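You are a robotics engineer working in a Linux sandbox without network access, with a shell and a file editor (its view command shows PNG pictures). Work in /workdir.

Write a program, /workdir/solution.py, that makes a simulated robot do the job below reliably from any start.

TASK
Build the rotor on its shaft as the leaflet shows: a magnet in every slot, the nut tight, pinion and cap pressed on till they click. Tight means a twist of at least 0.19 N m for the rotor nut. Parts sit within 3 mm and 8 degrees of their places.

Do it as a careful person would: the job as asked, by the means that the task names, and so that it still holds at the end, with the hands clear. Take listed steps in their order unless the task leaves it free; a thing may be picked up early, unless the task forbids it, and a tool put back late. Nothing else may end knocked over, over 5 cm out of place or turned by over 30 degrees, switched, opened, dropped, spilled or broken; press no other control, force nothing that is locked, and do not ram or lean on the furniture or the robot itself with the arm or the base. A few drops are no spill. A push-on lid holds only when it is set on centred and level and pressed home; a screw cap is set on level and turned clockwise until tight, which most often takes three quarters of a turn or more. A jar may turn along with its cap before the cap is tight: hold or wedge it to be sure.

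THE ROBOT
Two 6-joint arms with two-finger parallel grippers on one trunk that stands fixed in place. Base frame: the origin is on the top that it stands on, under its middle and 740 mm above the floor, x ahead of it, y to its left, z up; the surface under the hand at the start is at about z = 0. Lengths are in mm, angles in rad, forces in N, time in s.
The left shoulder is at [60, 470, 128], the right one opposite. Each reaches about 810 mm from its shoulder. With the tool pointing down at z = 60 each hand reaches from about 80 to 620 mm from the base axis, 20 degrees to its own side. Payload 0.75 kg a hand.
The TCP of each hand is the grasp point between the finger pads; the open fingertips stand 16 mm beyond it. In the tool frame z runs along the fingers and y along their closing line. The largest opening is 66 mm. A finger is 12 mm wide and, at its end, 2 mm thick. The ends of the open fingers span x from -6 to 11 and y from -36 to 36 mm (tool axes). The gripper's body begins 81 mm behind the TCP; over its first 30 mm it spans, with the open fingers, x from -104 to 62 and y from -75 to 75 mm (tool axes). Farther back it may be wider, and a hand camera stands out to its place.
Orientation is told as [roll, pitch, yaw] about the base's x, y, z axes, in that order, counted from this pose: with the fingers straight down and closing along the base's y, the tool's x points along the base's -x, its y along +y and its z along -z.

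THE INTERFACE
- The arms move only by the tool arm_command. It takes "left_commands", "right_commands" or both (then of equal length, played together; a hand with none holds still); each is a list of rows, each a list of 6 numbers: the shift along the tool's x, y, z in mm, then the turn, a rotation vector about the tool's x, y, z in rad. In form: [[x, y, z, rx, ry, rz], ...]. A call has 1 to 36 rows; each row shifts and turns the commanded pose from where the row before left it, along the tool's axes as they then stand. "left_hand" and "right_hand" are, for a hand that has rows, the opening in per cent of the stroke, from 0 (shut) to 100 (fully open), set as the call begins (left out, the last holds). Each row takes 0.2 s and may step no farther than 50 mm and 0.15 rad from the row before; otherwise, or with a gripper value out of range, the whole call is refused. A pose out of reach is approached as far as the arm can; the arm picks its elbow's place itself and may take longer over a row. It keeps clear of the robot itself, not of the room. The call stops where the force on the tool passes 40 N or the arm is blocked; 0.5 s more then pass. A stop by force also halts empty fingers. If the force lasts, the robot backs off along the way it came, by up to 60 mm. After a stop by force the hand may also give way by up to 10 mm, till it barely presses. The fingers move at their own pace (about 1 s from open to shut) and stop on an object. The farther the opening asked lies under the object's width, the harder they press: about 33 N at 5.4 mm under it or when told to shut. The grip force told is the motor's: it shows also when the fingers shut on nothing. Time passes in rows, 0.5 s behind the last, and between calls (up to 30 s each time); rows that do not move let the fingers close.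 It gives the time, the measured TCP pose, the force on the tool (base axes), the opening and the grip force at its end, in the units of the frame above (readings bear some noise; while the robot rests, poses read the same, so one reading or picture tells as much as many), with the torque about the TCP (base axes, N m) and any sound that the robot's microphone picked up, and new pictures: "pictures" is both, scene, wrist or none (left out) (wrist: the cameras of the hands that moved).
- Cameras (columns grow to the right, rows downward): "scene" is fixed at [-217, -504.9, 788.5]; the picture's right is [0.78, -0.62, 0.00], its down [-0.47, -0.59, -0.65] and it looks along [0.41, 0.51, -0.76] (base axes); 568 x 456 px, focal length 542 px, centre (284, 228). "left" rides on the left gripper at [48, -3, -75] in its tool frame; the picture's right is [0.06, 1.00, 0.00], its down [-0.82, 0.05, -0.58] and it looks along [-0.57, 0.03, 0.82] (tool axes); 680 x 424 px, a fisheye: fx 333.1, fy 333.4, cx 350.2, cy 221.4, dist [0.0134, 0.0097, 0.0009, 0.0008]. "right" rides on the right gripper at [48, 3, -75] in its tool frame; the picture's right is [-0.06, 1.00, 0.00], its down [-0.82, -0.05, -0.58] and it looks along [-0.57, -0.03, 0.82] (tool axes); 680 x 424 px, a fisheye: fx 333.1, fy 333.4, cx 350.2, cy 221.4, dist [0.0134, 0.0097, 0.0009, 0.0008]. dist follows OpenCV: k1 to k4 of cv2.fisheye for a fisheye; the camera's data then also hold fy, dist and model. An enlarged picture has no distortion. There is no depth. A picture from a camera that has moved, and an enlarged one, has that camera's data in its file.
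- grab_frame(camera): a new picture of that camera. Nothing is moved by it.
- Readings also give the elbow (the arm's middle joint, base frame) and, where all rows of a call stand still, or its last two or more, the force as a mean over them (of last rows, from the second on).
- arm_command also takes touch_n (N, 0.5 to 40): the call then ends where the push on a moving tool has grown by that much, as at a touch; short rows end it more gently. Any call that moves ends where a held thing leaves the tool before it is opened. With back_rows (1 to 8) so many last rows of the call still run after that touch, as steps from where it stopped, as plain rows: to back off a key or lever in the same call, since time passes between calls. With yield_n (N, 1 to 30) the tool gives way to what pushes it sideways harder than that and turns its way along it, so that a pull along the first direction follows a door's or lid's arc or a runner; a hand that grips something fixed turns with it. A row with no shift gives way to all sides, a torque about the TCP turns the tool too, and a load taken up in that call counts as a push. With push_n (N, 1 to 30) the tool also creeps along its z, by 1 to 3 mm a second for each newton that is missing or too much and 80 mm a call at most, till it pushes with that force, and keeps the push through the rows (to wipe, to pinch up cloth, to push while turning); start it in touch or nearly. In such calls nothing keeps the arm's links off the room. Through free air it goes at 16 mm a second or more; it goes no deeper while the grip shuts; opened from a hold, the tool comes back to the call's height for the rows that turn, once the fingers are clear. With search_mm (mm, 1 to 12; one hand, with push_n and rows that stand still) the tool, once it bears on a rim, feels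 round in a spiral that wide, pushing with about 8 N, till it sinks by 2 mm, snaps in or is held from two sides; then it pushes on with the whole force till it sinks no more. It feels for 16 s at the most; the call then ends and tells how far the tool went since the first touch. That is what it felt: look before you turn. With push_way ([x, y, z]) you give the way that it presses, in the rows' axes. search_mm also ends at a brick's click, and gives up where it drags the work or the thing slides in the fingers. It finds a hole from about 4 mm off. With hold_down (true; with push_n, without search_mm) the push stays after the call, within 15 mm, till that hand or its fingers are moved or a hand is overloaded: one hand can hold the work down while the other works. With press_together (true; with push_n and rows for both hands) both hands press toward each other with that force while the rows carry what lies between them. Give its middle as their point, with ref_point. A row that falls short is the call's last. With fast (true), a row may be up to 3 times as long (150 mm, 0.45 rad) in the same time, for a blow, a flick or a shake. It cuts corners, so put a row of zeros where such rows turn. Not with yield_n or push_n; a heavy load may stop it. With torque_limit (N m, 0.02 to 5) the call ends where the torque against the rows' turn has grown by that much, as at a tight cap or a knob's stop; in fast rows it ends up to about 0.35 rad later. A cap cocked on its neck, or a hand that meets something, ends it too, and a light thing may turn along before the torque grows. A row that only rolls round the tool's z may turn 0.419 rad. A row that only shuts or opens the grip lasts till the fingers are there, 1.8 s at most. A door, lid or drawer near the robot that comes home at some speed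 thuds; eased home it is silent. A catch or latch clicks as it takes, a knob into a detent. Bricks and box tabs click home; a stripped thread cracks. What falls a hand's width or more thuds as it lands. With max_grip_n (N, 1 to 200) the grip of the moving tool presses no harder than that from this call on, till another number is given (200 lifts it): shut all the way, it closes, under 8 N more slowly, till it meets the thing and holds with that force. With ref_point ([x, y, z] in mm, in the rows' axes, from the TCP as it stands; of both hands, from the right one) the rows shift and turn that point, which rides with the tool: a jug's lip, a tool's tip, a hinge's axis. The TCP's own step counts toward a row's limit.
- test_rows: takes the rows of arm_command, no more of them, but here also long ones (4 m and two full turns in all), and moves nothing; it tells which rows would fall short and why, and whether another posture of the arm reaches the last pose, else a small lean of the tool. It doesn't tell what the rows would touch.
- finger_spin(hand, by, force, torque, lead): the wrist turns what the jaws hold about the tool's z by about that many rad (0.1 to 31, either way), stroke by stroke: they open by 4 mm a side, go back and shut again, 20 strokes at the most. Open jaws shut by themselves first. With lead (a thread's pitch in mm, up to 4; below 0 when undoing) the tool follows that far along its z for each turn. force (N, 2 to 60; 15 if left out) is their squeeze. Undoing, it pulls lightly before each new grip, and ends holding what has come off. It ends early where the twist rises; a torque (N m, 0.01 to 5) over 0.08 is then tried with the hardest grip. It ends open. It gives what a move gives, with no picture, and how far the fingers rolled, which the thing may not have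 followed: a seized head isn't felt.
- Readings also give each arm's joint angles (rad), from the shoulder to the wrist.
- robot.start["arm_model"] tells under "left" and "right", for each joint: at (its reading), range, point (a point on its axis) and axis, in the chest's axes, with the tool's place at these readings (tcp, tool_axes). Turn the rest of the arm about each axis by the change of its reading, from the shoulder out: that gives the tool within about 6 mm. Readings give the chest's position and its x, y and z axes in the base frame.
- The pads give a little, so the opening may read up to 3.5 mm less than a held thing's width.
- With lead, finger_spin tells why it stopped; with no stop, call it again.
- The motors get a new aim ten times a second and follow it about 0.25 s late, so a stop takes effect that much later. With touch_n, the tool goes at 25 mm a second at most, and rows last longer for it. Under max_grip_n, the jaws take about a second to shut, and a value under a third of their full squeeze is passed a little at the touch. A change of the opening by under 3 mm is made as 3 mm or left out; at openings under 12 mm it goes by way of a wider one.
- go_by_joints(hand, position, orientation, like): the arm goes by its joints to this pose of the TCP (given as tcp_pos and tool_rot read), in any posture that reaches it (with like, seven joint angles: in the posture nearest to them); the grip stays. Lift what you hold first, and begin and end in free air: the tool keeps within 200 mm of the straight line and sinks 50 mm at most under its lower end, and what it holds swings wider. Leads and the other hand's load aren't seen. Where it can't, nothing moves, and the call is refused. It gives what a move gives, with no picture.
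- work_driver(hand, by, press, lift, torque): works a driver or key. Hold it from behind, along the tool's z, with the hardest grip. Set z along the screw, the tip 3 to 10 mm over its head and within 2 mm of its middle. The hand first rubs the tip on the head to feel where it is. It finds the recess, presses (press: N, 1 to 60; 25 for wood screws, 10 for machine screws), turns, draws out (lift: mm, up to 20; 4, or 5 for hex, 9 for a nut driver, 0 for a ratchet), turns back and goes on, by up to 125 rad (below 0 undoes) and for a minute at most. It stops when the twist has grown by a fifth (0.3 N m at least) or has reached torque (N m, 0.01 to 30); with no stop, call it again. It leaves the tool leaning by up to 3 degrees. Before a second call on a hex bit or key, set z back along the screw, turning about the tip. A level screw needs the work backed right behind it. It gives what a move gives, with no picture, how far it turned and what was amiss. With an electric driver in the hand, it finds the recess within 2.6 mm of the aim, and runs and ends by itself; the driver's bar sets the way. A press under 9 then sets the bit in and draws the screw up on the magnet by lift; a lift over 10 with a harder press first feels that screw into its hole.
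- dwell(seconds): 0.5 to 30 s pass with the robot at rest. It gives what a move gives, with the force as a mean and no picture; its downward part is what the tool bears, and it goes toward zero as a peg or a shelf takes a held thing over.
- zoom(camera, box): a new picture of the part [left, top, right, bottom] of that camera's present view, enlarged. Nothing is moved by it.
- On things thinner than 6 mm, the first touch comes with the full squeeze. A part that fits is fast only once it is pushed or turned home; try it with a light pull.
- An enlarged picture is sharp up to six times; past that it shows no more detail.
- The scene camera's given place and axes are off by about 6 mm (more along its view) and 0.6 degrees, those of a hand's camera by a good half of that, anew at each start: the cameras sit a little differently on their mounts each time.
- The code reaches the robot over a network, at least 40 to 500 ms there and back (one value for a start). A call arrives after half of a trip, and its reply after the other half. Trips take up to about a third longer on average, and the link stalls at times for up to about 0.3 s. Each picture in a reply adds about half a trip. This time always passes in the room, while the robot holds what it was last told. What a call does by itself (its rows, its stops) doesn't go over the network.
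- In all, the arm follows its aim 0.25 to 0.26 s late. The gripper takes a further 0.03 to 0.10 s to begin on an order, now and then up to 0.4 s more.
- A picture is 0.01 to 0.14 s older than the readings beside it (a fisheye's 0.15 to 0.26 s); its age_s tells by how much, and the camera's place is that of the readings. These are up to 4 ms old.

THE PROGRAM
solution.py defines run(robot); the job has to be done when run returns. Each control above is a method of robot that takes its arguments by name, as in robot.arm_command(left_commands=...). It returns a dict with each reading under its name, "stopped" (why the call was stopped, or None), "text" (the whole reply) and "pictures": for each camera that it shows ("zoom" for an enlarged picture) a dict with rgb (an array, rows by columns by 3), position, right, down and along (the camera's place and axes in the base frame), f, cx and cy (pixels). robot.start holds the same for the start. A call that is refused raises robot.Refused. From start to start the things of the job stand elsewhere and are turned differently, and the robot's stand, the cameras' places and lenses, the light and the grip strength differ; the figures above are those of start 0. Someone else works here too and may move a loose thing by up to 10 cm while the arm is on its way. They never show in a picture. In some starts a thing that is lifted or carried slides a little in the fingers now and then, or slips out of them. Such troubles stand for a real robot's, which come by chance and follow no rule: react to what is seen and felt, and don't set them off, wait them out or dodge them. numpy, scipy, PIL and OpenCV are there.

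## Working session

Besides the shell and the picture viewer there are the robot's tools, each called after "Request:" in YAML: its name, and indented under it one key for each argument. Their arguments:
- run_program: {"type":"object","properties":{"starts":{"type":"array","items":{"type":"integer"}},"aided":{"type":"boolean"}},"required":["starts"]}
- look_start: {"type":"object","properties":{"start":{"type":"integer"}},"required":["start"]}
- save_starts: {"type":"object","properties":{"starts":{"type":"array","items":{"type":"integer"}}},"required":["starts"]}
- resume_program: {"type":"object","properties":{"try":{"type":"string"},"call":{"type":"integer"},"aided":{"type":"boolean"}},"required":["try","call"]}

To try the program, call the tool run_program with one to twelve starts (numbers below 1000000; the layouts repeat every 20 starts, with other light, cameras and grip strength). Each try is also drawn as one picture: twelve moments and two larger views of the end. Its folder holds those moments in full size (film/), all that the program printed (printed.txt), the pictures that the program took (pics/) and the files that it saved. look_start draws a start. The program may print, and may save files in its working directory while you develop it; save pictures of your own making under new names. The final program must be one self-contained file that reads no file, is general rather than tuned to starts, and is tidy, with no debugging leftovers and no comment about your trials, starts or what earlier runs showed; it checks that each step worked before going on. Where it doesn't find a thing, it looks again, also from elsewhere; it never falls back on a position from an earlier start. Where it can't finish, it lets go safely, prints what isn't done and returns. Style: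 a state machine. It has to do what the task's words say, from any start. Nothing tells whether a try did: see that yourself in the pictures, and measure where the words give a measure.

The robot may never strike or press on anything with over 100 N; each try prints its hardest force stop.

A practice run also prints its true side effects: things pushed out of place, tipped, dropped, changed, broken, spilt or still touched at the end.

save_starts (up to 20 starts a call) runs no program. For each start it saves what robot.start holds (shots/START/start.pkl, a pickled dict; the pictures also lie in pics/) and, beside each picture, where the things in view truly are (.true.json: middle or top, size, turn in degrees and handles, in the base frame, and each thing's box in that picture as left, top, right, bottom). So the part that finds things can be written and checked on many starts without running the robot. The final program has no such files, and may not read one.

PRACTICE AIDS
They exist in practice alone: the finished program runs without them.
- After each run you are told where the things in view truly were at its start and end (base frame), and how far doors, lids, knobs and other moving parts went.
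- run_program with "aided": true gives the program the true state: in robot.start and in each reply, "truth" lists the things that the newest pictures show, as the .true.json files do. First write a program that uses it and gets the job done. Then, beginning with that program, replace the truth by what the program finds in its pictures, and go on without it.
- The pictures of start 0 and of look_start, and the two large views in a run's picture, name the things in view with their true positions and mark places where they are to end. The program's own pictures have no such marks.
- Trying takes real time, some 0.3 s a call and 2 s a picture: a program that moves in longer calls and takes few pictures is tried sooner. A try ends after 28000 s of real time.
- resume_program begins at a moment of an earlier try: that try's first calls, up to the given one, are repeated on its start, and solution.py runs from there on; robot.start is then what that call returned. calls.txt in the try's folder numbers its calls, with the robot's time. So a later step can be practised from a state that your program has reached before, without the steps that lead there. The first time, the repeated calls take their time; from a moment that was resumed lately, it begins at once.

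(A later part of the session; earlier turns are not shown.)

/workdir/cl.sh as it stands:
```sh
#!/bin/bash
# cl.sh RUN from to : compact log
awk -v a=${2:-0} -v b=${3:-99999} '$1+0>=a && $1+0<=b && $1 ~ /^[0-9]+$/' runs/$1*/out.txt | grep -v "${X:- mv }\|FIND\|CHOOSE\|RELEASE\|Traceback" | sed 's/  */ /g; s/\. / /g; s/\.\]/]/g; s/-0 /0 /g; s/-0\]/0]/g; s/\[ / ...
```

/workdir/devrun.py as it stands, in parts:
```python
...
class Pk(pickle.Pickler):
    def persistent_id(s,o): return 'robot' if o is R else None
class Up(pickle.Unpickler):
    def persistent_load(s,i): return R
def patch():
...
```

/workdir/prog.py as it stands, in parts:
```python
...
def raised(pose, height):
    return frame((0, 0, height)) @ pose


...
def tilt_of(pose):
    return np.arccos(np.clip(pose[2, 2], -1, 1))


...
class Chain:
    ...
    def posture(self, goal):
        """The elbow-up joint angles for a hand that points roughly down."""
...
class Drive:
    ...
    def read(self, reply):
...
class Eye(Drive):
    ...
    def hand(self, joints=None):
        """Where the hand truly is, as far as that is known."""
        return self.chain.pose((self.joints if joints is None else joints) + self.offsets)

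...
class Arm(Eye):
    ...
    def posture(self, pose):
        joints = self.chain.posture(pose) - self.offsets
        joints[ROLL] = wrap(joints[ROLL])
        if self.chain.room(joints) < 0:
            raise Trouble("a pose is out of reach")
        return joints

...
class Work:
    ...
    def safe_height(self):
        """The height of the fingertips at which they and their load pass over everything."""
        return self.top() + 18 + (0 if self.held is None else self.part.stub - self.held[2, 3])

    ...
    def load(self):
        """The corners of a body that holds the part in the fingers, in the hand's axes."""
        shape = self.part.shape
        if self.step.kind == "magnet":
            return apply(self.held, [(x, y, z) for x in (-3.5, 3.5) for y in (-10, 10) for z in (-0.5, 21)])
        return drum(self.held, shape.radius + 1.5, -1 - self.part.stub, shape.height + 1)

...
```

Request:
run_program:
  starts: [60,61,62,63,64,65,66,67,68,69,70,73]

```text
start 60: the program ran to its end; ended at 1223 s after 619 calls; force stops 0; side effects: none; picture: runs/038_start60/film.png
truly, at the start (base frame, mm): brass end ring middle [183.0, 150.0, 4.0], turned -164.0 degrees; brass end ring middle [61.0, 237.0, 4.0], turned 163.0 degrees; slotted rotor core middle [183.0, 59.0, 10.0], turned 154.0 degrees; slotted rotor core middle [212.0, 240.0, 10.0], turned -141.0 degrees; rotor magnet middle [44.0, -91.0, 16.0], turned -92.0 degrees; rotor magnet middle [43.0, -127.0, 16.0], turned -92.0 degrees; rotor magnet middle [42.0, -163.0, 16.0], turned -92.0 degrees; rotor magnet middle [41.0, -199.0, 16.0], turned -92.0 degrees; rotor magnet middle [40.0, -235.0, 16.0], turned -92.0 degrees; rotor magnet middle [38.0, -271.0, 16.0],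 turned -92.0 degrees; rotor magnet middle [110.0, -93.0, 16.0], turned -92.0 degrees; rotor magnet middle [109.0, -129.0, 16.0], turned -92.0 degrees; rotor magnet middle [108.0, -165.0, 16.0], turned -92.0 degrees; rotor magnet middle [107.0, -201.0, 16.0], turned -92.0 degrees; rotor magnet middle [106.0, -237.0, 16.0], turned -92.0 degrees; rotor magnet middle [104.0, -273.0, 16.0], turned -92.0 degrees
truly, at the end (base frame, mm): brass end ring middle [200.0, -60.0, 50.0], turned 178.0 degrees; brass end ring middle [200.0, -60.0, 98.0], turned 177.0 degrees; slotted rotor core middle [200.0, -60.0, 64.0], turned 178.0 degrees; slotted rotor core middle [200.0, -60.0, 84.0], turned 179.0 degrees; rotor magnet middle [182.0, -49.0, 64.0], turned 148.0 degrees; rotor magnet middle [200.0, -39.0, 64.0], turned -92.0 degrees; rotor magnet middle [218.0, -50.0, 64.0], turned 28.0 degrees; rotor magnet middle [218.0, -70.0, 64.0], turned -32.0 degrees; rotor magnet middle [198.0, -81.0, 64.0], turned -92.0 degrees; rotor magnet middle [181.0, -69.0, 64.0], turned -152.0 degrees; rotor magnet middle [181.0, -49.0, 84.0], turned 149.0 degrees; rotor magnet middle [200.0, -39.0, 84.0], turned -90.0 degrees; rotor magnet middle [218.0, -50.0, 84.0], turned 29.0 degrees; rotor magnet middle [217.0, -70.0, 84.0], turned -31.0 degrees; rotor magnet middle [199.0, -81.0, 84.0], turned -91.0 degrees; rotor magnet middle [182.0, -70.0, 84.0], turned -150.0 degrees

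start 61: the program ran to its end; ended at 1190 s after 572 calls; force stops 0; side effects: none; picture: runs/038_start61/film.png
truly, at the start (base frame, mm): brass end ring middle [40.0, 95.0, 4.0], turned -160.0 degrees; brass end ring middle [41.0, 322.0, 4.0], turned 154.0 degrees; slotted rotor core middle [153.0, 143.0, 10.0], turned -172.0 degrees; slotted rotor core middle [251.0, 319.0, 10.0], turned -179.0 degrees; rotor magnet middle [63.0, -90.0, 16.0], turned -81.0 degrees; rotor magnet middle [68.0, -126.0, 16.0], turned -81.0 degrees; rotor magnet middle [73.0, -161.0, 16.0], turned -81.0 degrees; rotor magnet middle [79.0, -197.0, 16.0], turned -81.0 degrees; rotor magnet middle [84.0, -233.0, 16.0], turned -81.0 degrees; rotor magnet middle [89.0, -268.0, 16.0], turned -81.0 degrees; rotor magnet middle [128.0, -80.0, 16.0], turned -81.0 degrees; rotor magnet middle [133.0, -116.0, 16.0], turned -81.0 degrees; rotor magnet middle [138.0, -152.0, 16.0], turned -81.0 degrees; rotor magnet middle [144.0, -187.0, 16.0], turned -81.0 degrees; rotor magnet middle [149.0, -223.0, 16.0], turned -81.0 degrees; rotor magnet middle [154.0, -259.0, 16.0], turned -81.0 degrees
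truly, at the end (base frame, mm): brass end ring middle [200.0, 40.0, 50.0], turned 178.0 degrees; brass end ring middle [200.0, 40.0, 98.0], turned 178.0 degrees; slotted rotor core middle [200.0, 40.0, 84.0], turned 178.0 degrees; slotted rotor core middle [200.0, 40.0, 64.0], turned 179.0 degrees; rotor magnet middle [182.0, 50.0, 84.0], turned -32.0 degrees; rotor magnet middle [201.0, 60.0, 84.0], turned 88.0 degrees; rotor magnet middle [219.0, 49.0, 84.0], turned 29.0 degrees; rotor magnet middle [218.0, 29.0, 84.0], turned -31.0 degrees; rotor magnet middle [199.0, 19.0, 84.0], turned -91.0 degrees; rotor magnet middle [182.0, 30.0, 84.0], turned -151.0 degrees; pinion bearing middle [200.0, 40.0, 133.0], turned -86.0 degrees; rotor nut middle [200.0, 40.0, 107.0], turned 96.0 degrees; sun pinion middle [200.0, 40.0, 124.0], turned -180.0 degrees; retaining cap middle [200.0, 40.0, 145.0], turned 155.0 degrees; magnet comb middle [108.0, -174.0, 6.0], turned -82.0 degrees; pinion block middle [275.0, -87.0, 10.0], turned -85.0 degrees

start 62: the program ran to its end; ended at 1293 s after 606 calls; force stops 0; side effects: none; picture: runs/038_start62/film.png
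truly, at the start (base frame, mm): brass end ring middle [16.0, 126.0, 4.0], turned -161.0 degrees; brass end ring middle [83.0, 298.0, 4.0], turned 138.0 degrees; slotted rotor core middle [178.0, 178.0, 10.0], turned 161.0 degrees; slotted rotor core middle [177.0, 312.0, 10.0], turned 176.0 degrees; rotor magnet middle [118.0, -85.0, 16.0], turned -103.0 degrees; rotor magnet middle [110.0, -120.0, 16.0], turned -103.0 degrees; rotor magnet middle [102.0, -155.0, 16.0], turned -103.0 degrees; rotor magnet middle [94.0, -190.0, 16.0], turned -103.0 degrees; rotor magnet middle [86.0, -225.0, 16.0], turned -103.0 degrees; rotor magnet middle [78.0, -261.0, 16.0], turned -103.0 degrees; rotor magnet middle [182.0, -100.0, 16.0], turned -103.0 degrees; rotor magnet middle [174.0, -135.0, 16.0], turned -103.0 degrees; rotor magnet middle [166.0, -170.0, 16.0], turned -103.0 degrees; rotor magnet middle [158.0, -205.0, 16.0], turned -103.0 degrees; rotor magnet middle [150.0, -240.0, 16.0], turned -103.0 degrees; rotor magnet middle [142.0, -275.0, 16.0], turned -103.0 degrees
truly, at the end (base frame, mm): brass end ring middle [200.0, 40.0, 50.0], turned 178.0 degrees; brass end ring middle [200.0, 40.0, 98.0], turned 178.0 degrees; slotted rotor core middle [200.0, 40.0, 84.0], turned 179.0 degrees; slotted rotor core middle [200.0, 40.0, 64.0], turned 179.0 degrees; rotor magnet middle [182.0, 50.0, 64.0], turned 149.0 degrees; rotor magnet middle [200.0, 60.0, 64.0], turned 89.0 degrees; rotor magnet middle [218.0, 50.0, 64.0], turned 29.0 degrees; rotor magnet middle [217.0, 29.0, 64.0], turned -31.0 degrees; rotor magnet middle [199.0, 19.0, 64.0], turned -91.0 degrees; rotor magnet middle [181.0, 30.0, 64.0], turned -151.0 degrees; rotor magnet middle [181.0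, 50.0, 84.0], turned -31.0 degrees; rotor magnet middle [200.0, 61.0, 84.0], turned 88.0 degrees; rotor magnet middle [218.0, 50.0, 84.0], turned 29.0 degrees; rotor magnet middle [218.0, 29.0, 84.0], turned -31.0 degrees; rotor magnet middle [199.0, 19.0, 84.0], turned -91.0 degrees; rotor magnet middle [181.0, 30.0, 84.0], turned -150.0 degrees

start 63: the program ran to its end; ended at 1291 s after 597 calls; force stops 0; side effects: none; picture: runs/038_start63/film.png
truly, at the start (base frame, mm): brass end ring middle [45.0, 106.0, 4.0], turned -130.0 degrees; brass end ring middle [18.0, 242.0, 4.0], turned 160.0 degrees; slotted rotor core middle [183.0, 148.0, 10.0], turned -176.0 degrees; slotted rotor core middle [200.0, 276.0, 10.0], turned -129.0 degrees; rotor magnet middle [23.0, -92.0, 16.0], turned -93.0 degrees; rotor magnet middle [21.0, -127.0, 16.0], turned -93.0 degrees; rotor magnet middle [19.0, -163.0, 16.0], turned -93.0 degrees; rotor magnet middle [17.0, -199.0, 16.0], turned -93.0 degrees; rotor magnet middle [15.0, -235.0, 16.0], turned -93.0 degrees; rotor magnet middle [13.0, -271.0, 16.0], turned -93.0 degrees; rotor magnet middle [89.0, -95.0, 16.0], turned -93.0 degrees; rotor magnet middle [87.0, -131.0, 16.0], turned -93.0 degrees; rotor magnet middle [85.0, -167.0, 16.0], turned -93.0 degrees; rotor magnet middle [83.0, -203.0, 16.0], turned -93.0 degrees; rotor magnet middle [81.0, -239.0, 16.0], turned -93.0 degrees; rotor magnet middle [79.0, -275.0, 16.0], turned -93.0 degrees
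truly, at the end (base frame, mm): brass end ring middle [200.0, 40.0, 98.0], turned -179.0 degrees; brass end ring middle [200.0, 40.0, 50.0], turned 178.0 degrees; slotted rotor core middle [200.0, 40.0, 84.0], turned 177.0 degrees; slotted rotor core middle [200.0, 40.0, 64.0], turned 178.0 degrees; rotor magnet middle [183.0, 51.0, 64.0], turned -32.0 degrees; rotor magnet middle [201.0, 61.0, 64.0], turned -91.0 degrees; rotor magnet middle [218.0, 50.0, 64.0], turned 28.0 degrees; rotor magnet middle [218.0, 29.0, 64.0], turned -32.0 degrees; rotor magnet middle [199.0, 19.0, 64.0], turned -92.0 degrees; rotor magnet middle [182.0, 30.0, 64.0], turned -152.0 degrees; rotor magnet middle [182.0, 51.0, 84.0], turned 147.0 degrees; rotor magnet middle [201.0, 61.0, 84.0], turned 87.0 degrees; rotor magnet middle [218.0, 49.0, 84.0], turned 27.0 degrees; rotor magnet middle [217.0, 29.0, 84.0], turned -33.0 degrees; rotor magnet middle [199.0, 19.0, 84.0], turned -93.0 degrees; rotor magnet middle [181.0, 31.0, 84.0], turned -152.0 degrees

start 64: the program ran to its end; ended at 1124 s after 587 calls; force stops 0; side effects: none; picture: runs/038_start64/film.png
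truly, at the start (base frame, mm): brass end ring middle [99.0, 107.0, 4.0], turned -178.0 degrees; brass end ring middle [61.0, 265.0, 4.0], turned 163.0 degrees; slotted rotor core middle [198.0, 203.0, 10.0], turned -167.0 degrees; slotted rotor core middle [178.0, 294.0, 10.0], turned -173.0 degrees; rotor magnet middle [113.0, -47.0, 16.0], turned -97.0 degrees; rotor magnet middle [108.0, -83.0, 16.0], turned -97.0 degrees; rotor magnet middle [104.0, -119.0, 16.0], turned -97.0 degrees; rotor magnet middle [100.0, -154.0, 16.0], turned -97.0 degrees; rotor magnet middle [96.0, -190.0, 16.0], turned -97.0 degrees; rotor magnet middle [91.0, -226.0, 16.0], turned -97.0 degrees; rotor magnet middle [178.0, -55.0, 16.0], turned -97.0 degrees; rotor magnet middle [174.0, -91.0, 16.0], turned -97.0 degrees; rotor magnet middle [170.0, -126.0, 16.0], turned -97.0 degrees; rotor magnet middle [165.0, -162.0, 16.0], turned -97.0 degrees; rotor magnet middle [161.0, -198.0, 16.0], turned -97.0 degrees; rotor magnet middle [157.0, -234.0, 16.0], turned -97.0 degrees
truly, at the end (base frame, mm): brass end ring middle [200.0, 40.0, 50.0], turned 178.0 degrees; brass end ring middle [200.0, 40.0, 98.0], turned 178.0 degrees; slotted rotor core middle [200.0, 40.0, 64.0], turned 179.0 degrees; slotted rotor core middle [200.0, 40.0, 84.0], turned 177.0 degrees; rotor magnet middle [182.0, 50.0, 64.0], turned 148.0 degrees; rotor magnet middle [201.0, 60.0, 64.0], turned 89.0 degrees; rotor magnet middle [219.0, 50.0, 64.0], turned 29.0 degrees; rotor magnet middle [218.0, 29.0, 64.0], turned -31.0 degrees; rotor magnet middle [200.0, 19.0, 64.0], turned -91.0 degrees; rotor magnet middle [182.0, 30.0, 64.0], turned -151.0 degrees; rotor magnet middle [182.0, 51.0, 84.0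], turned -33.0 degrees; rotor magnet middle [201.0, 61.0, 84.0], turned 87.0 degrees; rotor magnet middle [219.0, 50.0, 84.0], turned 27.0 degrees; rotor magnet middle [218.0, 29.0, 84.0], turned -33.0 degrees; rotor magnet middle [199.0, 19.0, 84.0], turned -93.0 degrees; rotor magnet middle [181.0, 31.0, 84.0], turned -152.0 degrees

start 65: the program ran to its end; ended at 1387 s after 586 calls; force stops 0; side effects: none; picture: runs/038_start65/film.png
truly, at the start (base frame, mm): brass end ring middle [59.0, 198.0, 4.0], turned -136.0 degrees; brass end ring middle [75.0, 321.0, 4.0], turned 138.0 degrees; slotted rotor core middle [69.0, 96.0, 10.0], turned 167.0 degrees; slotted rotor core middle [186.0, 289.0, 10.0], turned -136.0 degrees; rotor magnet middle [93.0, -107.0, 16.0], turned -84.0 degrees; rotor magnet middle [97.0, -143.0, 16.0], turned -84.0 degrees; rotor magnet middle [101.0, -178.0, 16.0], turned -84.0 degrees; rotor magnet middle [105.0, -214.0, 16.0], turned -84.0 degrees; rotor magnet middle [109.0, -250.0, 16.0], turned -84.0 degrees; rotor magnet middle [112.0, -286.0, 16.0], turned -84.0 degrees; rotor magnet middle [158.0, -100.0, 16.0], turned -84.0 degrees; rotor magnet middle [162.0, -135.0, 16.0], turned -84.0 degrees; rotor magnet middle [166.0, -171.0, 16.0], turned -84.0 degrees; rotor magnet middle [170.0, -207.0, 16.0], turned -84.0 degrees; rotor magnet middle [174.0, -243.0, 16.0], turned -84.0 degrees; rotor magnet middle [178.0, -279.0, 16.0], turned -84.0 degrees
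truly, at the end (base frame, mm): brass end ring middle [200.0, 40.0, 98.0], turned 178.0 degrees; brass end ring middle [200.0, 40.0, 50.0], turned 178.0 degrees; slotted rotor core middle [200.0, 40.0, 84.0], turned 178.0 degrees; slotted rotor core middle [200.0, 40.0, 64.0], turned 178.0 degrees; rotor magnet middle [183.0, 51.0, 64.0], turned -32.0 degrees; rotor magnet middle [201.0, 61.0, 64.0], turned 89.0 degrees; rotor magnet middle [219.0, 50.0, 64.0], turned 29.0 degrees; rotor magnet middle [218.0, 29.0, 64.0], turned -32.0 degrees; rotor magnet middle [200.0, 19.0, 64.0], turned -92.0 degrees; rotor magnet middle [182.0, 30.0, 64.0], turned -152.0 degrees; rotor magnet middle [182.0, 51.0, 84.0], turned -32.0 degrees; rotor magnet middle [201.0, 60.0, 84.0], turned 89.0 degrees; rotor magnet middle [218.0, 49.0, 84.0], turned 29.0 degrees; rotor magnet middle [218.0, 29.0, 84.0], turned -31.0 degrees; rotor magnet middle [200.0, 19.0, 84.0], turned -91.0 degrees; rotor magnet middle [182.0, 30.0, 84.0], turned -151.0 degrees

start 66: the program ran to its end; ended at 1414 s after 625 calls; force stops 1, the hardest at 40 N; side effects: none; picture: runs/038_start66/film.png
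truly, at the start (base frame, mm): brass end ring middle [58.0, 150.0, 4.0], turned -149.0 degrees; brass end ring middle [63.0, 311.0, 4.0], turned 140.0 degrees; slotted rotor core middle [103.0, 63.0, 10.0], turned 168.0 degrees; slotted rotor core middle [193.0, 181.0, 10.0], turned -135.0 degrees; rotor magnet middle [23.0, -97.0, 16.0], turned -86.0 degrees; rotor magnet middle [26.0, -133.0, 16.0], turned -86.0 degrees; rotor magnet middle [28.0, -169.0, 16.0], turned -86.0 degrees; rotor magnet middle [30.0, -205.0, 16.0], turned -86.0 degrees; rotor magnet middle [33.0, -241.0, 16.0], turned -86.0 degrees; rotor magnet middle [35.0, -277.0, 16.0], turned -86.0 degrees; rotor magnet middle [89.0, -93.0, 16.0], turned -86.0 degrees; rotor magnet middle [91.0, -129.0, 16.0], turned -86.0 degrees; rotor magnet middle [94.0, -165.0, 16.0], turned -86.0 degrees; rotor magnet middle [96.0, -201.0, 16.0], turned -86.0 degrees; rotor magnet middle [99.0, -237.0, 16.0], turned -86.0 degrees; rotor magnet middle [101.0, -273.0, 16.0], turned -86.0 degrees
truly, at the end (base frame, mm): brass end ring middle [200.0, 40.0, 98.0], turned 177.0 degrees; brass end ring middle [200.0, 40.0, 50.0], turned 178.0 degrees; slotted rotor core middle [200.0, 40.0, 64.0], turned 178.0 degrees; slotted rotor core middle [200.0, 40.0, 84.0], turned -179.0 degrees; pinion bearing middle [200.0, 40.0, 133.0], turned -40.0 degrees; rotor nut middle [200.0, 40.0, 107.0], turned -84.0 degrees; sun pinion middle [200.0, 40.0, 124.0], turned 166.0 degrees; retaining cap middle [200.0, 40.0, 145.0], turned -177.0 degrees; magnet comb middle [63.0, -185.0, 6.0], turned -86.0 degrees; pinion block middle [265.0, -93.0, 10.0], turned -99.0 degrees; rotor shaft middle [200.0, 40.0, 63.0], turned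 179.0 degrees

start 67: the program ran to its end; ended at 1142 s after 588 calls; force stops 0; side effects: none; picture: runs/038_start67/film.png
truly, at the start (base frame, mm): brass end ring middle [22.0, 117.0, 4.0], turned -172.0 degrees; brass end ring middle [33.0, 268.0, 4.0], turned 166.0 degrees; slotted rotor core middle [150.0, 156.0, 10.0], turned -173.0 degrees; slotted rotor core middle [176.0, 287.0, 10.0], turned -165.0 degrees; rotor magnet middle [21.0, -125.0, 16.0], turned -79.0 degrees; rotor magnet middle [28.0, -161.0, 16.0], turned -79.0 degrees; rotor magnet middle [35.0, -196.0, 16.0], turned -79.0 degrees; rotor magnet middle [41.0, -231.0, 16.0], turned -79.0 degrees; rotor magnet middle [48.0, -267.0, 16.0], turned -79.0 degrees; rotor magnet middle [55.0, -302.0, 16.0], turned -79.0 degrees; rotor magnet middle [86.0, -113.0, 16.0], turned -79.0 degrees; rotor magnet middle [93.0, -148.0, 16.0], turned -79.0 degrees; rotor magnet middle [99.0, -184.0, 16.0], turned -79.0 degrees; rotor magnet middle [106.0, -219.0, 16.0], turned -79.0 degrees; rotor magnet middle [113.0, -254.0, 16.0], turned -79.0 degrees; rotor magnet middle [120.0, -290.0, 16.0], turned -79.0 degrees
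truly, at the end (base frame, mm): brass end ring middle [150.0, -10.0, 50.0], turned 178.0 degrees; brass end ring middle [150.0, -10.0, 98.0], turned 178.0 degrees; slotted rotor core middle [150.0, -10.0, 64.0], turned 178.0 degrees; slotted rotor core middle [150.0, -10.0, 84.0], turned 177.0 degrees; rotor magnet middle [151.0, 11.0, 64.0], turned 88.0 degrees; rotor magnet middle [169.0, 0.0, 64.0], turned 29.0 degrees; rotor magnet middle [168.0, -21.0, 64.0], turned -32.0 degrees; rotor magnet middle [150.0, -31.0, 64.0], turned -92.0 degrees; rotor magnet middle [132.0, -19.0, 64.0], turned -151.0 degrees; rotor magnet middle [132.0, 1.0, 84.0], turned -33.0 degrees; rotor magnet middle [151.0, 11.0, 84.0], turned 88.0 degrees; rotor magnet middle [169.0, 0.0, 84.0], turned 28.0 degrees; rotor magnet middle [168.0, -21.0, 84.0], turned -31.0 degrees; rotor magnet middle [150.0, -31.0, 84.0], turned -92.0 degrees; rotor magnet middle [132.0, -19.0, 84.0], turned -153.0 degrees; pinion bearing middle [150.0, -10.0, 133.0], turned -50.0 degrees

start 68: the program ran to its end; ended at 1147 s after 575 calls; force stops 0; side effects: none; picture: runs/038_start68/film.png
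truly, at the start (base frame, mm): brass end ring middle [32.0, 192.0, 4.0], turned -151.0 degrees; brass end ring middle [49.0, 297.0, 4.0], turned 171.0 degrees; slotted rotor core middle [164.0, 184.0, 10.0], turned 168.0 degrees; slotted rotor core middle [192.0, 302.0, 10.0], turned -163.0 degrees; rotor magnet middle [58.0, -85.0, 16.0], turned -88.0 degrees; rotor magnet middle [60.0, -121.0, 16.0], turned -88.0 degrees; rotor magnet middle [61.0, -157.0, 16.0], turned -88.0 degrees; rotor magnet middle [63.0, -193.0, 16.0], turned -88.0 degrees; rotor magnet middle [64.0, -229.0, 16.0], turned -88.0 degrees; rotor magnet middle [66.0, -265.0, 16.0], turned -88.0 degrees; rotor magnet middle [124.0, -82.0, 16.0], turned -88.0 degrees; rotor magnet middle [125.0, -118.0, 16.0], turned -88.0 degrees; rotor magnet middle [127.0, -154.0, 16.0], turned -88.0 degrees; rotor magnet middle [129.0, -190.0, 16.0], turned -88.0 degrees; rotor magnet middle [130.0, -226.0, 16.0], turned -88.0 degrees; rotor magnet middle [132.0, -262.0, 16.0], turned -88.0 degrees
truly, at the end (base frame, mm): brass end ring middle [200.0, 40.0, 50.0], turned 178.0 degrees; brass end ring middle [200.0, 40.0, 98.0], turned 177.0 degrees; slotted rotor core middle [200.0, 40.0, 64.0], turned 177.0 degrees; slotted rotor core middle [200.0, 40.0, 84.0], turned 179.0 degrees; rotor magnet middle [183.0, 52.0, 64.0], turned -31.0 degrees; rotor magnet middle [201.0, 61.0, 64.0], turned -92.0 degrees; rotor magnet middle [219.0, 50.0, 64.0], turned 28.0 degrees; rotor magnet middle [218.0, 29.0, 64.0], turned -32.0 degrees; rotor magnet middle [200.0, 20.0, 64.0], turned -93.0 degrees; rotor magnet middle [182.0, 31.0, 64.0], turned -153.0 degrees; rotor magnet middle [182.0, 51.0, 84.0],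 turned -32.0 degrees; rotor magnet middle [201.0, 61.0, 84.0], turned 88.0 degrees; rotor magnet middle [219.0, 50.0, 84.0], turned 30.0 degrees; rotor magnet middle [218.0, 30.0, 84.0], turned -31.0 degrees; rotor magnet middle [200.0, 19.0, 84.0], turned -91.0 degrees; rotor magnet middle [182.0, 30.0, 84.0], turned -151.0 degrees

start 69: the program ran to its end; ended at 1315 s after 631 calls; force stops 0; side effects: none; picture: runs/038_start69/film.png
truly, at the start (base frame, mm): brass end ring middle [22.0, 118.0, 4.0], turned -126.0 degrees; brass end ring middle [81.0, 235.0, 4.0], turned -179.0 degrees; slotted rotor core middle [195.0, 187.0, 10.0], turned 143.0 degrees; slotted rotor core middle [229.0, 328.0, 10.0], turned -164.0 degrees; rotor magnet middle [109.0, -111.0, 16.0], turned -112.0 degrees; rotor magnet middle [96.0, -145.0, 16.0], turned -112.0 degrees; rotor magnet middle [82.0, -178.0, 16.0], turned -112.0 degrees; rotor magnet middle [69.0, -211.0, 16.0], turned -112.0 degrees; rotor magnet middle [55.0, -245.0, 16.0], turned -112.0 degrees; rotor magnet middle [42.0, -278.0, 16.0], turned -112.0 degrees; rotor magnet middle [170.0, -136.0, 16.0], turned -112.0 degrees; rotor magnet middle [157.0, -169.0, 16.0], turned -112.0 degrees; rotor magnet middle [143.0, -203.0, 16.0], turned -112.0 degrees; rotor magnet middle [130.0, -236.0, 16.0], turned -112.0 degrees; rotor magnet middle [117.0, -269.0, 16.0], turned -112.0 degrees; rotor magnet middle [103.0, -303.0, 16.0], turned -112.0 degrees
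truly, at the end (base frame, mm): brass end ring middle [200.0, 40.0, 98.0], turned 179.0 degrees; brass end ring middle [200.0, 40.0, 50.0], turned 177.0 degrees; slotted rotor core middle [201.0, 40.0, 64.0], turned 177.0 degrees; slotted rotor core middle [200.0, 40.0, 84.0], turned 176.0 degrees; rotor magnet middle [183.0, 51.0, 64.0], turned 147.0 degrees; rotor magnet middle [202.0, 61.0, 64.0], turned -93.0 degrees; rotor magnet middle [219.0, 50.0, 64.0], turned -152.0 degrees; rotor magnet middle [218.0, 29.0, 64.0], turned -32.0 degrees; rotor magnet middle [200.0, 19.0, 64.0], turned -92.0 degrees; rotor magnet middle [182.0, 30.0, 64.0], turned -153.0 degrees; rotor magnet middle [183.0, 51.0, 84.0], turned 146.0 degrees; rotor magnet middle [202.0, 61.0, 84.0], turned 87.0 degrees; rotor magnet middle [220.0, 49.0, 84.0], turned 26.0 degrees; rotor magnet middle [218.0, 28.0, 84.0], turned -34.0 degrees; rotor magnet middle [199.0, 19.0, 84.0], turned -94.0 degrees; rotor magnet middle [182.0, 31.0, 84.0], turned -153.0 degrees

start 70: the program ran to its end; ended at 1140 s after 618 calls; force stops 0; side effects: none; picture: runs/038_start70/film.png
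truly, at the start (base frame, mm): brass end ring middle [30.0, 148.0, 4.0], turned -164.0 degrees; brass end ring middle [69.0, 320.0, 4.0], turned 118.0 degrees; slotted rotor core middle [191.0, 166.0, 10.0], turned 133.0 degrees; slotted rotor core middle [192.0, 299.0, 10.0], turned -158.0 degrees; rotor magnet middle [35.0, -100.0, 16.0], turned -86.0 degrees; rotor magnet middle [37.0, -136.0, 16.0], turned -86.0 degrees; rotor magnet middle [40.0, -171.0, 16.0], turned -86.0 degrees; rotor magnet middle [42.0, -207.0, 16.0], turned -86.0 degrees; rotor magnet middle [44.0, -243.0, 16.0], turned -86.0 degrees; rotor magnet middle [47.0, -279.0, 16.0], turned -86.0 degrees; rotor magnet middle [101.0, -95.0, 16.0], turned -86.0 degrees; rotor magnet middle [103.0, -131.0, 16.0], turned -86.0 degrees; rotor magnet middle [105.0, -167.0, 16.0], turned -86.0 degrees; rotor magnet middle [108.0, -203.0, 16.0], turned -86.0 degrees; rotor magnet middle [110.0, -239.0, 16.0], turned -86.0 degrees; rotor magnet middle [113.0, -275.0, 16.0], turned -86.0 degrees
truly, at the end (base frame, mm): brass end ring middle [200.0, 40.0, 50.0], turned 178.0 degrees; brass end ring middle [200.0, 40.0, 98.0], turned 178.0 degrees; slotted rotor core middle [201.0, 40.0, 64.0], turned 178.0 degrees; slotted rotor core middle [201.0, 40.0, 84.0], turned 179.0 degrees; rotor magnet middle [183.0, 51.0, 64.0], turned -32.0 degrees; rotor magnet middle [202.0, 61.0, 64.0], turned 88.0 degrees; rotor magnet middle [219.0, 49.0, 64.0], turned 28.0 degrees; rotor magnet middle [218.0, 28.0, 64.0], turned -32.0 degrees; rotor magnet middle [200.0, 19.0, 64.0], turned -93.0 degrees; rotor magnet middle [182.0, 30.0, 64.0], turned -152.0 degrees; rotor magnet middle [182.0, 51.0, 84.0],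 turned -31.0 degrees; rotor magnet middle [201.0, 61.0, 84.0], turned 89.0 degrees; rotor magnet middle [219.0, 50.0, 84.0], turned 28.0 degrees; rotor magnet middle [219.0, 29.0, 84.0], turned -31.0 degrees; rotor magnet middle [200.0, 19.0, 84.0], turned -91.0 degrees; rotor magnet middle [182.0, 30.0, 84.0], turned -151.0 degrees

start 73: the program ran to its end; ended at 1252 s after 576 calls; force stops 0; side effects: none; picture: runs/038_start73/film.png
truly, at the start (base frame, mm): brass end ring middle [99.0, 15.0, 4.0], turned -171.0 degrees; brass end ring middle [54.0, 104.0, 4.0], turned 154.0 degrees; slotted rotor core middle [199.0, 91.0, 10.0], turned 134.0 degrees; slotted rotor core middle [198.0, 213.0, 10.0], turned -169.0 degrees; rotor magnet middle [3.0, -152.0, 16.0], turned -65.0 degrees; rotor magnet middle [17.0, -185.0, 16.0], turned -65.0 degrees; rotor magnet middle [32.0, -218.0, 16.0], turned -65.0 degrees; rotor magnet middle [47.0, -250.0, 16.0], turned -65.0 degrees; rotor magnet middle [62.0, -283.0, 16.0], turned -65.0 degrees; rotor magnet middle [77.0, -316.0, 16.0], turned -65.0 degrees; rotor magnet middle [63.0, -125.0, 16.0], turned -65.0 degrees; rotor magnet middle [78.0, -157.0, 16.0], turned -65.0 degrees; rotor magnet middle [92.0, -190.0, 16.0], turned -65.0 degrees; rotor magnet middle [107.0, -223.0, 16.0], turned -65.0 degrees; rotor magnet middle [122.0, -256.0, 16.0], turned -65.0 degrees; rotor magnet middle [137.0, -288.0, 16.0], turned -65.0 degrees
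truly, at the end (base frame, mm): brass end ring middle [200.0, -60.0, 98.0], turned 178.0 degrees; brass end ring middle [200.0, -60.0, 50.0], turned 178.0 degrees; slotted rotor core middle [200.0, -60.0, 64.0], turned 178.0 degrees; slotted rotor core middle [200.0, -60.0, 84.0], turned 178.0 degrees; rotor magnet middle [182.0, -49.0, 64.0], turned -31.0 degrees; rotor magnet middle [201.0, -40.0, 64.0], turned 88.0 degrees; rotor magnet middle [219.0, -50.0, 64.0], turned 29.0 degrees; rotor magnet middle [218.0, -71.0, 64.0], turned -32.0 degrees; rotor magnet middle [200.0, -81.0, 64.0], turned -92.0 degrees; rotor magnet middle [182.0, -70.0, 64.0], turned 28.0 degrees; rotor magnet middle [182.0, -49.0, 84.0], turned -31.0 degrees; rotor magnet middle [201.0, -39.0, 84.0], turned 88.0 degrees; rotor magnet middle [219.0, -50.0, 84.0], turned 29.0 degrees; rotor magnet middle [218.0, -71.0, 84.0], turned -32.0 degrees; rotor magnet middle [199.0, -81.0, 84.0], turned -92.0 degrees; rotor magnet middle [182.0, -70.0, 84.0], turned -152.0 degrees
```

```bash
cd /workdir; cat > sf.sh <<'E'
python3 sm.py $1 | grep -v "^ *[0-9]* [a-z]* @[0-9]*/[0-9]*s m([^)]*) su[0-9]* sh[0-9-]* z[0-9.-]*$" | sed -E 's/<[0-9]+:arm_command None heard: snap>/SNAP/g; s/<[0-9]+:arm_command stopped in row [0-9]+ \([a-z]+ hand\): the torque grew[^>]*>/TQ/g; s/ @([0-9]+)\/[0-9]+s/@\1/; s/PRESS@[0-9]+/P/g; s/m\([^)]*\) //g; s/\[\[.*, ([0-9.]+)\]\]/T\1/' | grep -v "FINISH@[0-9]*$" | tr '\n' ';' | sed -E 's/([0-9]{3}_start)/\n\1/g' | cut -c1-${W:-900}; echo
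E
chmod +x sf.sh; ./sf.sh 038; du -sh runs/038_start60/* runs | sort -h | tail -5; df -h /workdir | tail -1
```

```text
038_start60; 6 mag@160 su9 sh11 F066:f0.19 F067:f0.26 z0.0; 15 rin@333 su0 su2 su-0 su2 su1 su10 sh2 z0.5; 16 nut@399 su7 sh6 TQ T0.42 z0.1; 17 pin@490 su8 sh1 z0.9 P z0.8 P SNAP z-0.2; 18 bea@540 su2 sh14 z14.5 P z0.4; 19 cap@569 <569:there is no way to a pose> RECOVER@569 SURVEY@571 <571:there is no way to a pose> RECOVER@571 SURVEY@572 su8 sh1 z1.5 P z1.2 P SNAP z0.2;
038_start61; 0 rin@0 F016:f1.00 su7 sh-1 z-0.6; 13 mag@322 su2 su7 sh7 z0.0; 15 rin@360 <371:arm_command stopped in row 23 (left hand): the held thing left the too> <371:the left arm was stopped> RECOVER@371 SURVEY@373 su10 sh2 z-0.4; 16 nut@398 su7 sh6 TQ T0.4 z-0.1; 17 pin@476 su7 sh1 z1.1 P SNAP z0.0; 18 bea@508 su2 sh16 z16.6 P z3.3 P z-0.1; 19 cap@544 su8 sh1 z1.5 P SNAP z0.3;
038_start62; 16 nut@381 su7 sh5 TQ T0.54 z-0.6; 17 pin@451 su-0 su9 sh1 z1.2 P z0.8 P SNAP z-0.4; 18 bea@534 su2 sh14 z15.7 P z1.2 P z0.2; 19 cap@572 su6 sh1 z1.4 P SNAP z1.2;
038_start63; 8 cor@211 F080:f1.00 su7 sh0 z-0.7; 13 mag@311 su2 su7 sh7 z-0.1; 16 nut@396 su6 sh6 TQ T0.38 z0.0; 17 pin@477 su6 sh0 z0.9 P SNAP z-0.5; 18 bea@519 su1 sh12 F179:f0.38 z14.1 P z1.9 P z0.0; 19 cap@559 su8 sh1 z1.3 P z1.2 P SNAP z-0.2;
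038_start64; 1 cor@66 <70:the fingers missed the core> RECOVER@70 SURVEY@72 su8 sh0 z-0.4; 16 nut@388 su6 sh7 TQ T0.41 z0.1; 17 pin@467 su7 sh1 z-0.4 P SNAP z-0.2; 18 bea@511 su1 sh16 z16.3 P z3.0 P z0.0; 19 cap@552 su8 sh2 z1.4 P SNAP z0.4;
038_start65; 16 nut@393 su6 sh6 TQ T0.4 z0.9; 17 pin@471 su5 sh1 z1.0 P z1.0 P SNAP z-0.4; 18 bea@515 su1 sh15 z14.4 P z1.2 P z0.4; 19 cap@556 su7 sh1 z1.5 P SNAP z0.3;
038_start66; 0 rin@0 F016:f1.00 su6 sh1 z-0.3; 6 mag@175 F067:h0.70 su9 sh12 F071:f0.17 F072:f0.30 z0.0; 7 mag@193 su8 sh10 F084:f0.15 F085:f0.18 z0.1; 16 nut@385 <391:arm_command stopped in row 7 (left hand): the held thing left the tool> <391:the left arm was stopped> RECOVER@391 SURVEY@393 su6 sh6 TQ T0.39 z-0.3; 17 pin@474 su8 sh1 z0.9 P z0.7 P SNAP z-0.2; 18 bea@521 su2 sh14 F189:f0.39 z15.8 P <552:arm_command stopped in row 17 (left hand): the force on the tool passe> F191:f0.27 F192:f0.30 F193:f0.28 z14.3 P z-0.1; 19 cap@573 <580:the fingers missed the cap> RECOVER@580 SURVEY@582 su7 sh2 z1.7 P SNAP z0.4;
038_start67; 4 mag@128 su2 su9 sh8 z0.0; 5 mag@150 su1 su9 sh10 z-0.0; 7 mag@191 su9 sh9 F080:f0.00 F081:f0.23 z0.1; 12 mag@286 su1 su1 su1 su10 sh8 z-0.1; 14 mag@347 su9 sh10 F148:f0.60 z4.1 P z-0.0; 16 nut@399 su6 sh6 TQ T0.41 z0.8; 17 pin@471 su9 sh1 z0.9 P SNAP z-0.3; 18 bea@503 su2 sh15 z14.7 P z2.4 P z-0.1; 19 cap@540 su2 su8 sh1 z1.2 P z1.1 P SNAP z0.3;
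038_start68; 0 rin@0 F002:f0.36 su8 sh2 z0.2; 6 mag@159 F062:h0.70 F063:h0.68 F064:h0.65 F065:h0.65 F066:h0.53 F067:h0.60 <169:the magnet does not show in the fingers> RECOVER@169 F068:h0.71 su8 sh10 F074:f0.12 F075:f0.25 z0.1; 10 mag@242 su1 su1 su9 sh11 z-0.0; 16 nut@374 su7 sh6 TQ T0.39 z0.4; 17 pin@451 su7 sh1 z1.1 P z2.6 P SNAP z-0.8; 18 bea@505 su4 sh13 z12.4 P z0.7; 19 cap@534 su8 sh1 z1.3 P z1.2 P SNAP z0.4;
038_start69; 4 mag@133 su1 su7 sh7 z0.0; 8 cor@208 su0 su8 sh1 z-0.2; 12 mag@308 su1 su11 sh7 z-0.0; 16 nut@400 su1 su7 sh6 TQ T0.4 z0.5; 17 pin@481 su-1 su-1 su-1 su8 sh1 z1.1 P SNAP z-0.2; 18 bea@564 su2 sh13 z13.5 P z0.6; 19 cap@597 su7 sh2 z1.0 P SNAP z0.1;
038_start70; 7 mag@195 su8 sh10 F089:f0.13 F090:f0.24 z0.0; 16 nut@387 su6 sh7 TQ T0.38 z0.7; 17 pin@462 su10 sh1 z1.4 P z0.8 P SNAP z-0.1; 18 bea@527 su3 sh13 z12.7 P z0.8; 19 cap@555 su1 su2 su7 sh2 z1.5 P SNAP z0.4;
038_start73; 2 mag@91 su2 su9 sh11 z-0.0; 16 nut@371 su6 sh6 <409:the fingers missed the nut> RECOVER@409 z4.6 <434:the fingers missed the nut> RECOVER@434 z3.0 TQ T0.41 z0.6; 17 pin@478 su8 sh1 z0.5 P SNAP z-0.3; 18 bea@518 su1 sh14 z14.3 P z0.1; 19 cap@547 su8 sh2 z1.5 P SNAP z0.1;

3.2M	runs/038_start60/film
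80M	runs/038_start60/pics
134M	runs/038_start60/m
1.6G	runs/038_start60/ck
50G	runs
/dev/vda        252G   53G   29G  66% /
```

```bash
cd /workdir && for r in runs/0[0-2]* runs/03[0-7]*; do rm -rf $r/ck; done; python3 - <<'E'
import re
s=open('devrun.py').read()
s=s.replace("def persistent_id(s,o): return 'robot' if o is R else None","def persistent_id(s,o): return 'robot' if o is R else 'big' if isinstance(o,np.ndarray) and o.size>1e5 else None")
s=s.replace("def persistent_load(s,i): return R","def persistent_load(s,i): return R if i=='robot' else np.zeros((424,680,3),np.uint8)")
open('devrun.py','w').write(s)
E
python3 - <<'E'
import sys,glob; sys.path.insert(0,'/workdir')
import devrun,prog
devrun.R=object()
for f in glob.glob('/workdir/runs/038*/ck/*.pkl'):
    o=devrun.Up(open(f,'rb')).load(); devrun.Pk(open(f,'wb')).dump(o)
E
du -sh runs; df -h /workdir | tail -1;  W=150 ./cl.sh 038_start60 333 399 | grep -v "CARRY\|ENTER"; W=150 ./cl.sh 038_start60 562 580
```

```text
7.2G	runs
/dev/vda        252G  8.7G   73G  11% /
 333 686.7 see 133 r fixture r28 q0.97 v0.65 s2 hand[0.1 -0.4 0 -0.8 -0.5 0.5] own[0 -0.1 0 0 -0.2 -5 ]
 333 686.7 see 134 r fixture r10 q1.00 v1.00 s2 hand[0.1 0.1 0.1 0 0.7 -2.2] own[0.3 0.1 -0.1 -1.1 6.7 -7.6]
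 333 686.7 = check [0.21 0.18 -0.05 0 0.01 -0.01]
 336 701.6 see 135 l bench r28 q1.00 v1.00 s0 hand[0.3 0.7 0.5 3.7 -1.5 -0.4] own[-1.3 2 0 0.3 -0.5 2827.2]
 338 705.3 see 136 l bench r28 q1.00 v1.00 s0 hand[0 0.1 0 0.3 0 -0.1] own[0.5 0.2 0 0.1 0 -0.1]
 338 705.3 PICK 15 ring
 342 713.5 see 137 l hand r28 q1.00 v0.88 s4 hand[0 0 0 -0.1 0.1 -0.1] own[-1 0 -0.6 -0.6 2 3.7]
 345 723.0 see 138 l hand r28 q1.00 v0.88 s0 hand[0 0 0 0 0 0] own[0 0 0 -0.1 1.7 1.3]
 345 723.0 see 139 l fixture r59 q0.97 v0.71 s2 hand[-0.1 -0.4 0.6 -3.7 -0.3 0.3] own[0 0 0 0.1 0 0 ]
 349 729.4 see 140 l hand r28 q0.90 v0.88 s0 hand[0 0 0 0 0 0] own[0 0 0 0.3 0.7 7.9]
 349 729.4 see 141 l fixture r59 q1.00 v0.55 s0 hand[0.3 -0.3 -0.2 -1.3 -0.1 -0.2] own[0 0 0 0 0 0]
 351 733.9 = miss [0.58 -0.51]
 351 733.9 = sunk 0.395
 353 736.5 see 142 l hand r28 q1.00 v0.88 s0 hand[0 0 0 0 0 0] own[0 0 0 -0.1 0.6 -8.5]
 353 736.5 see 143 l fixture r59 q0.99 v0.70 s0 hand[-0.2 0.1 0.2 0.8 0 0.4] own[0 0 0 -0.1 0 0 ]
 359 746.1 see 144 l hand r28 q1.00 v0.88 s0 hand[0 0 0 0 0 0] own[0 0 0 0.1 0.8 1.7]
 359 746.1 see 145 l fixture r59 q1.00 v0.55 s0 hand[0.1 -0.2 -0.1 -0.8 0.2 -0.4] own[0 0 0 0 0 0]
 361 750.6 = miss [0.54 -0.25]
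 361 750.6 = sunk 1.518
 363 753.1 see 146 l hand r28 q0.99 v0.88 s0 hand[0 0 0 0 0 0] own[0 0 0 -0.1 0.9 -1.7]
 363 753.1 see 147 l fixture r59 q1.00 v0.69 s1 hand[-0.1 0.3 0.1 0.9 -0.2 0 ] own[0 0 0 0.1 0 0 ]
 365 756.0 see 148 l hand r28 q0.92 v0.88 s0 hand[0 0 0 0 0 0] own[0 0 0 0.3 0.5 4.2]
 365 756.0 see 149 l fixture r59 q1.00 v0.54 s0 hand[0.1 -0.1 -0.2 -0.6 0.1 -0.1] own[0 0 0 0 0 0]
 367 760.6 = miss [-0.24 -0.3 ]
 367 760.6 = sunk -0.301
 369 763.1 see 150 l hand r28 q0.96 v0.88 s0 hand[0 0 0 0 0 0] own[0 0 0.1 0.5 -2.5 -4.5]
 369 763.1 see 151 l fixture r59 q0.99 v0.69 s1 hand[-0.1 0 0.7 1 -0.2 0.3] own[0 0 0 0 0 0]
 373 769.4 see 152 l hand r28 q1.00 v0.88 s0 hand[0 0 0 0 0 0] own[0 0 0 0.5 -0.6 1.3]
 373 769.4 see 153 l fixture r59 q1.00 v0.54 s0 hand[0.2 -0.2 -0.4 -1.3 0 -0.4] own[0 0 0 0 0 0]
 375 773.9 = miss [0.39 -0.33]
 375 773.9 = sunk 1.627
 377 776.4 see 154 l hand r28 q0.97 v0.88 s0 hand[0 0 0 0 0 0] own[0 0 0 0.3 -0.1 -0.9]
 377 776.4 see 155 l fixture r59 q0.97 v0.70 s1 hand[-0.3 0.2 0.2 0.9 -0.2 0.2] own[0 0 0 0.1 0 0 ]
 379 779.5 see 156 l hand r28 q0.91 v0.88 s0 hand[0 0 0 0 0 0] own[0 0 0 0.4 0.1 8.4]
 379 779.5 see 157 l fixture r59 q1.00 v0.54 s0 hand[0.4 0 -0.3 -0.5 -0.2 -0.5] own[0 0 0 0 0 0]
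 381 784.1 = miss [0.56 -0.12]
 381 784.1 = sunk 1.33
 383 786.6 see 158 l hand r28 q0.96 v0.88 s0 hand[0 0 0 0 0 0] own[0 0 0 -0.1 -0.6 -7.3]
 383 786.6 see 159 l fixture r59 q0.99 v0.69 s1 hand[-0.4 -0.1 0.2 -0.1 0.4 0.7] own[0 0 0 -0.1 0 0 ]
 390 797.8 see 160 l hand r28 q0.91 v0.88 s0 hand[0 0 0 0 0 0] own[0 0 0 0.2 0.3 4 ]
 390 797.8 see 161 l fixture r59 q1.00 v0.55 s0 hand[0.2 0.2 -0.2 0.4 0 -0.4] own[0 0 0 0 0 0]
 391 800.7 = miss [0.3 -0.17]
 391 800.7 = sunk 10.472
 391 800.7 LOWER 15 ring
 397 812.0 = short 1.999
 397 812.0 INSPECT 15 ring
 399 814.0 see 162 l fixture r28 q1.00 v1.00 s0 hand[0 -0.1 0 -0.3 0 0 ] own[0 0.2 -1.5 -1.2 -0.1 0 ]
 399 814.0 = check [-0.05 0.16 0.48 0 0 0 ]
 567 1127.3 INSPECT 18 bearing
 569 1129.2 see 198 l fixture r15 q0.87 v0.85 s1 hand[-0.7 -0.2 -0.6 -0.1 3.8 -0.3] own[0 0.1 0.4 -3.6 -3.1 0 ]
 569 1129.2 = check [-0.03 0.1 0.36 0 0 0 ]
 569 1129.2 TROUBLE there is no way to a pose
 569 1129.2 RECOVER 19 cap
 571 1131.5 SURVEY 19 cap
 571 1131.5 TROUBLE there is no way to a pose
 571 1131.5 RECOVER 19 cap
 572 1132.4 SURVEY 19 cap
```

```bash
cd /workdir && ls runs/038_start60/ck | grep "056\|057"; python3 - <<'E'
from rec import *
import devrun,traceback
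for ck in ('0569_choose_19','0571_survey_19','0572_survey_19'):
    job=devrun.Up(open('runs/038_start60/ck/%s.pkl'%ck,'rb')).load()[1]
    a=job.arm; now=a.hand(); print(a.side,a.joints,a.offsets,now[:3,3],tilt_of(now),job.safe_height())
    for z in (0,5,10,20):
        try: print(z,a.posture(raised(now,z)))
        except Trouble as e: print(z,e)
E
cat > st.py <<'E'
# entering statistics
import glob,re,sys,numpy as np,collections
rows=collections.defaultdict(list)
for f in sorted(sum([glob.glob('/workdir/runs/%s*/out.txt'%r) for r in sys.argv[1:]],[])):
    for l in open(f):
        w=l.split()
        if len(w)>4 and w[2]=='ENTER': kind=w[4]
        if len(w)>3 and w[2]=='=':
            v=[float(x) for x in re.findall(r'-?\d+\.?\d*',' '.join(w[4:]))]
            if w[3]=='miss': m=v
            if w[3]=='sunk': rows[kind].append((*m,v[0]))
for k,r in rows.items():
    r=np.array(r); ok=r[:,2]>(0.6 if k=='bearing' else 3.5); n=np.hypot(r[:,0],r[:,1])
    print(k,len(r),'ok %.2f'%ok.mean(),' by |miss|:',' '.join('%.1f:%d/%d'%(a,ok[(n>=a)&(n<b)].sum(),((n>=a)&(n<b)).sum()) for a,b in ((0,.2),(.2,.4),(.4,.6),(.6,9))),'fail mean',r[~ok,:2].mean(0).round(2) if (~ok).any() else '', 'ok mean',r[ok,:2].mean(0).round(2))
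E
python3 st.py 034 036 038
```

```text
0560_press_18.pkl
0567_inspect_18.pkl
0569_choose_19.pkl
0569_recover_19.pkl
0571_recover_19.pkl
0571_survey_19.pkl
0572_survey_19.pkl
left [ 1.35  0.85  0.44 -0.07  1.83  0.  ] [ 0.   -0.02  0.02  0.06  0.02 -0.  ] [182.98 -68.02 151.25] 0.0049817596819189385 164.6
0 [ 1.35  0.85  0.44 -0.07  1.83  0.  ]
5 [ 1.35  0.87  0.38 -0.07  1.86  0.  ]
10 [ 1.35  0.91  0.3  -0.07  1.91  0.  ]
20 a pose is out of reach
left [ 1.35  0.85  0.44 -0.07  1.83  0.  ] [ 0.   -0.02  0.02  0.06  0.02 -0.  ] [182.99 -68.25 151.74] 0.00656495988996171 164.6
0 [ 1.35  0.85  0.44 -0.07  1.83  0.  ]
5 [ 1.35  0.87  0.38 -0.07  1.86  0.  ]
10 [ 1.35  0.91  0.3  -0.07  1.91  0.  ]
20 a pose is out of reach
left [ 1.35  0.85  0.44 -0.07  1.83  0.  ] [ 0.   -0.02  0.02  0.06  0.02 -0.  ] [182.9  -68.18 153.33] 0.008372747425207782 164.6
0 [ 1.35  0.85  0.44 -0.07  1.83  0.  ]
5 [ 1.35  0.87  0.38 -0.07  1.87  0.  ]
10 [ 1.35  0.91  0.29 -0.07  1.92  0.  ]
20 a pose is out of reach
ring 50 ok 0.88  by |miss|: 0.0:6/7 0.2:20/21 0.4:13/16 0.6:5/6 fail mean [ 0.29 -0.26] ok mean [ 0.08 -0.06]
core 53 ok 0.87  by |miss|: 0.0:8/9 0.2:20/22 0.4:14/14 0.6:4/8 fail mean [-0.05  0.36] ok mean [-0.04 -0.04]
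magnet 296 ok 0.93  by |miss|: 0.0:46/47 0.2:109/116 0.4:97/107 0.6:23/26 fail mean [0.03 0.04] ok mean [-0.03  0.01]
nut 23 ok 0.91  by |miss|: 0.0:4/4 0.2:8/9 0.4:9/10 0.6:0/0 fail mean [-0.04  0.11] ok mean [ 0.05 -0.  ]
pinion 24 ok 0.83  by |miss|: 0.0:4/4 0.2:11/12 0.4:5/6 0.6:0/2 fail mean [-0.52 -0.45] ok mean [ 0.06 -0.08]
bearing 20 ok 0.95  by |miss|: 0.0:4/4 0.2:8/8 0.4:6/7 0.6:1/1 fail mean [0.28 0.43] ok mean [ 0.17 -0.04]
cap 21 ok 0.86  by |miss|: 0.0:1/2 0.2:10/11 0.4:5/5 0.6:2/3 fail mean [-0.09 -0.35] ok mean [ 0.08 -0.07]
```

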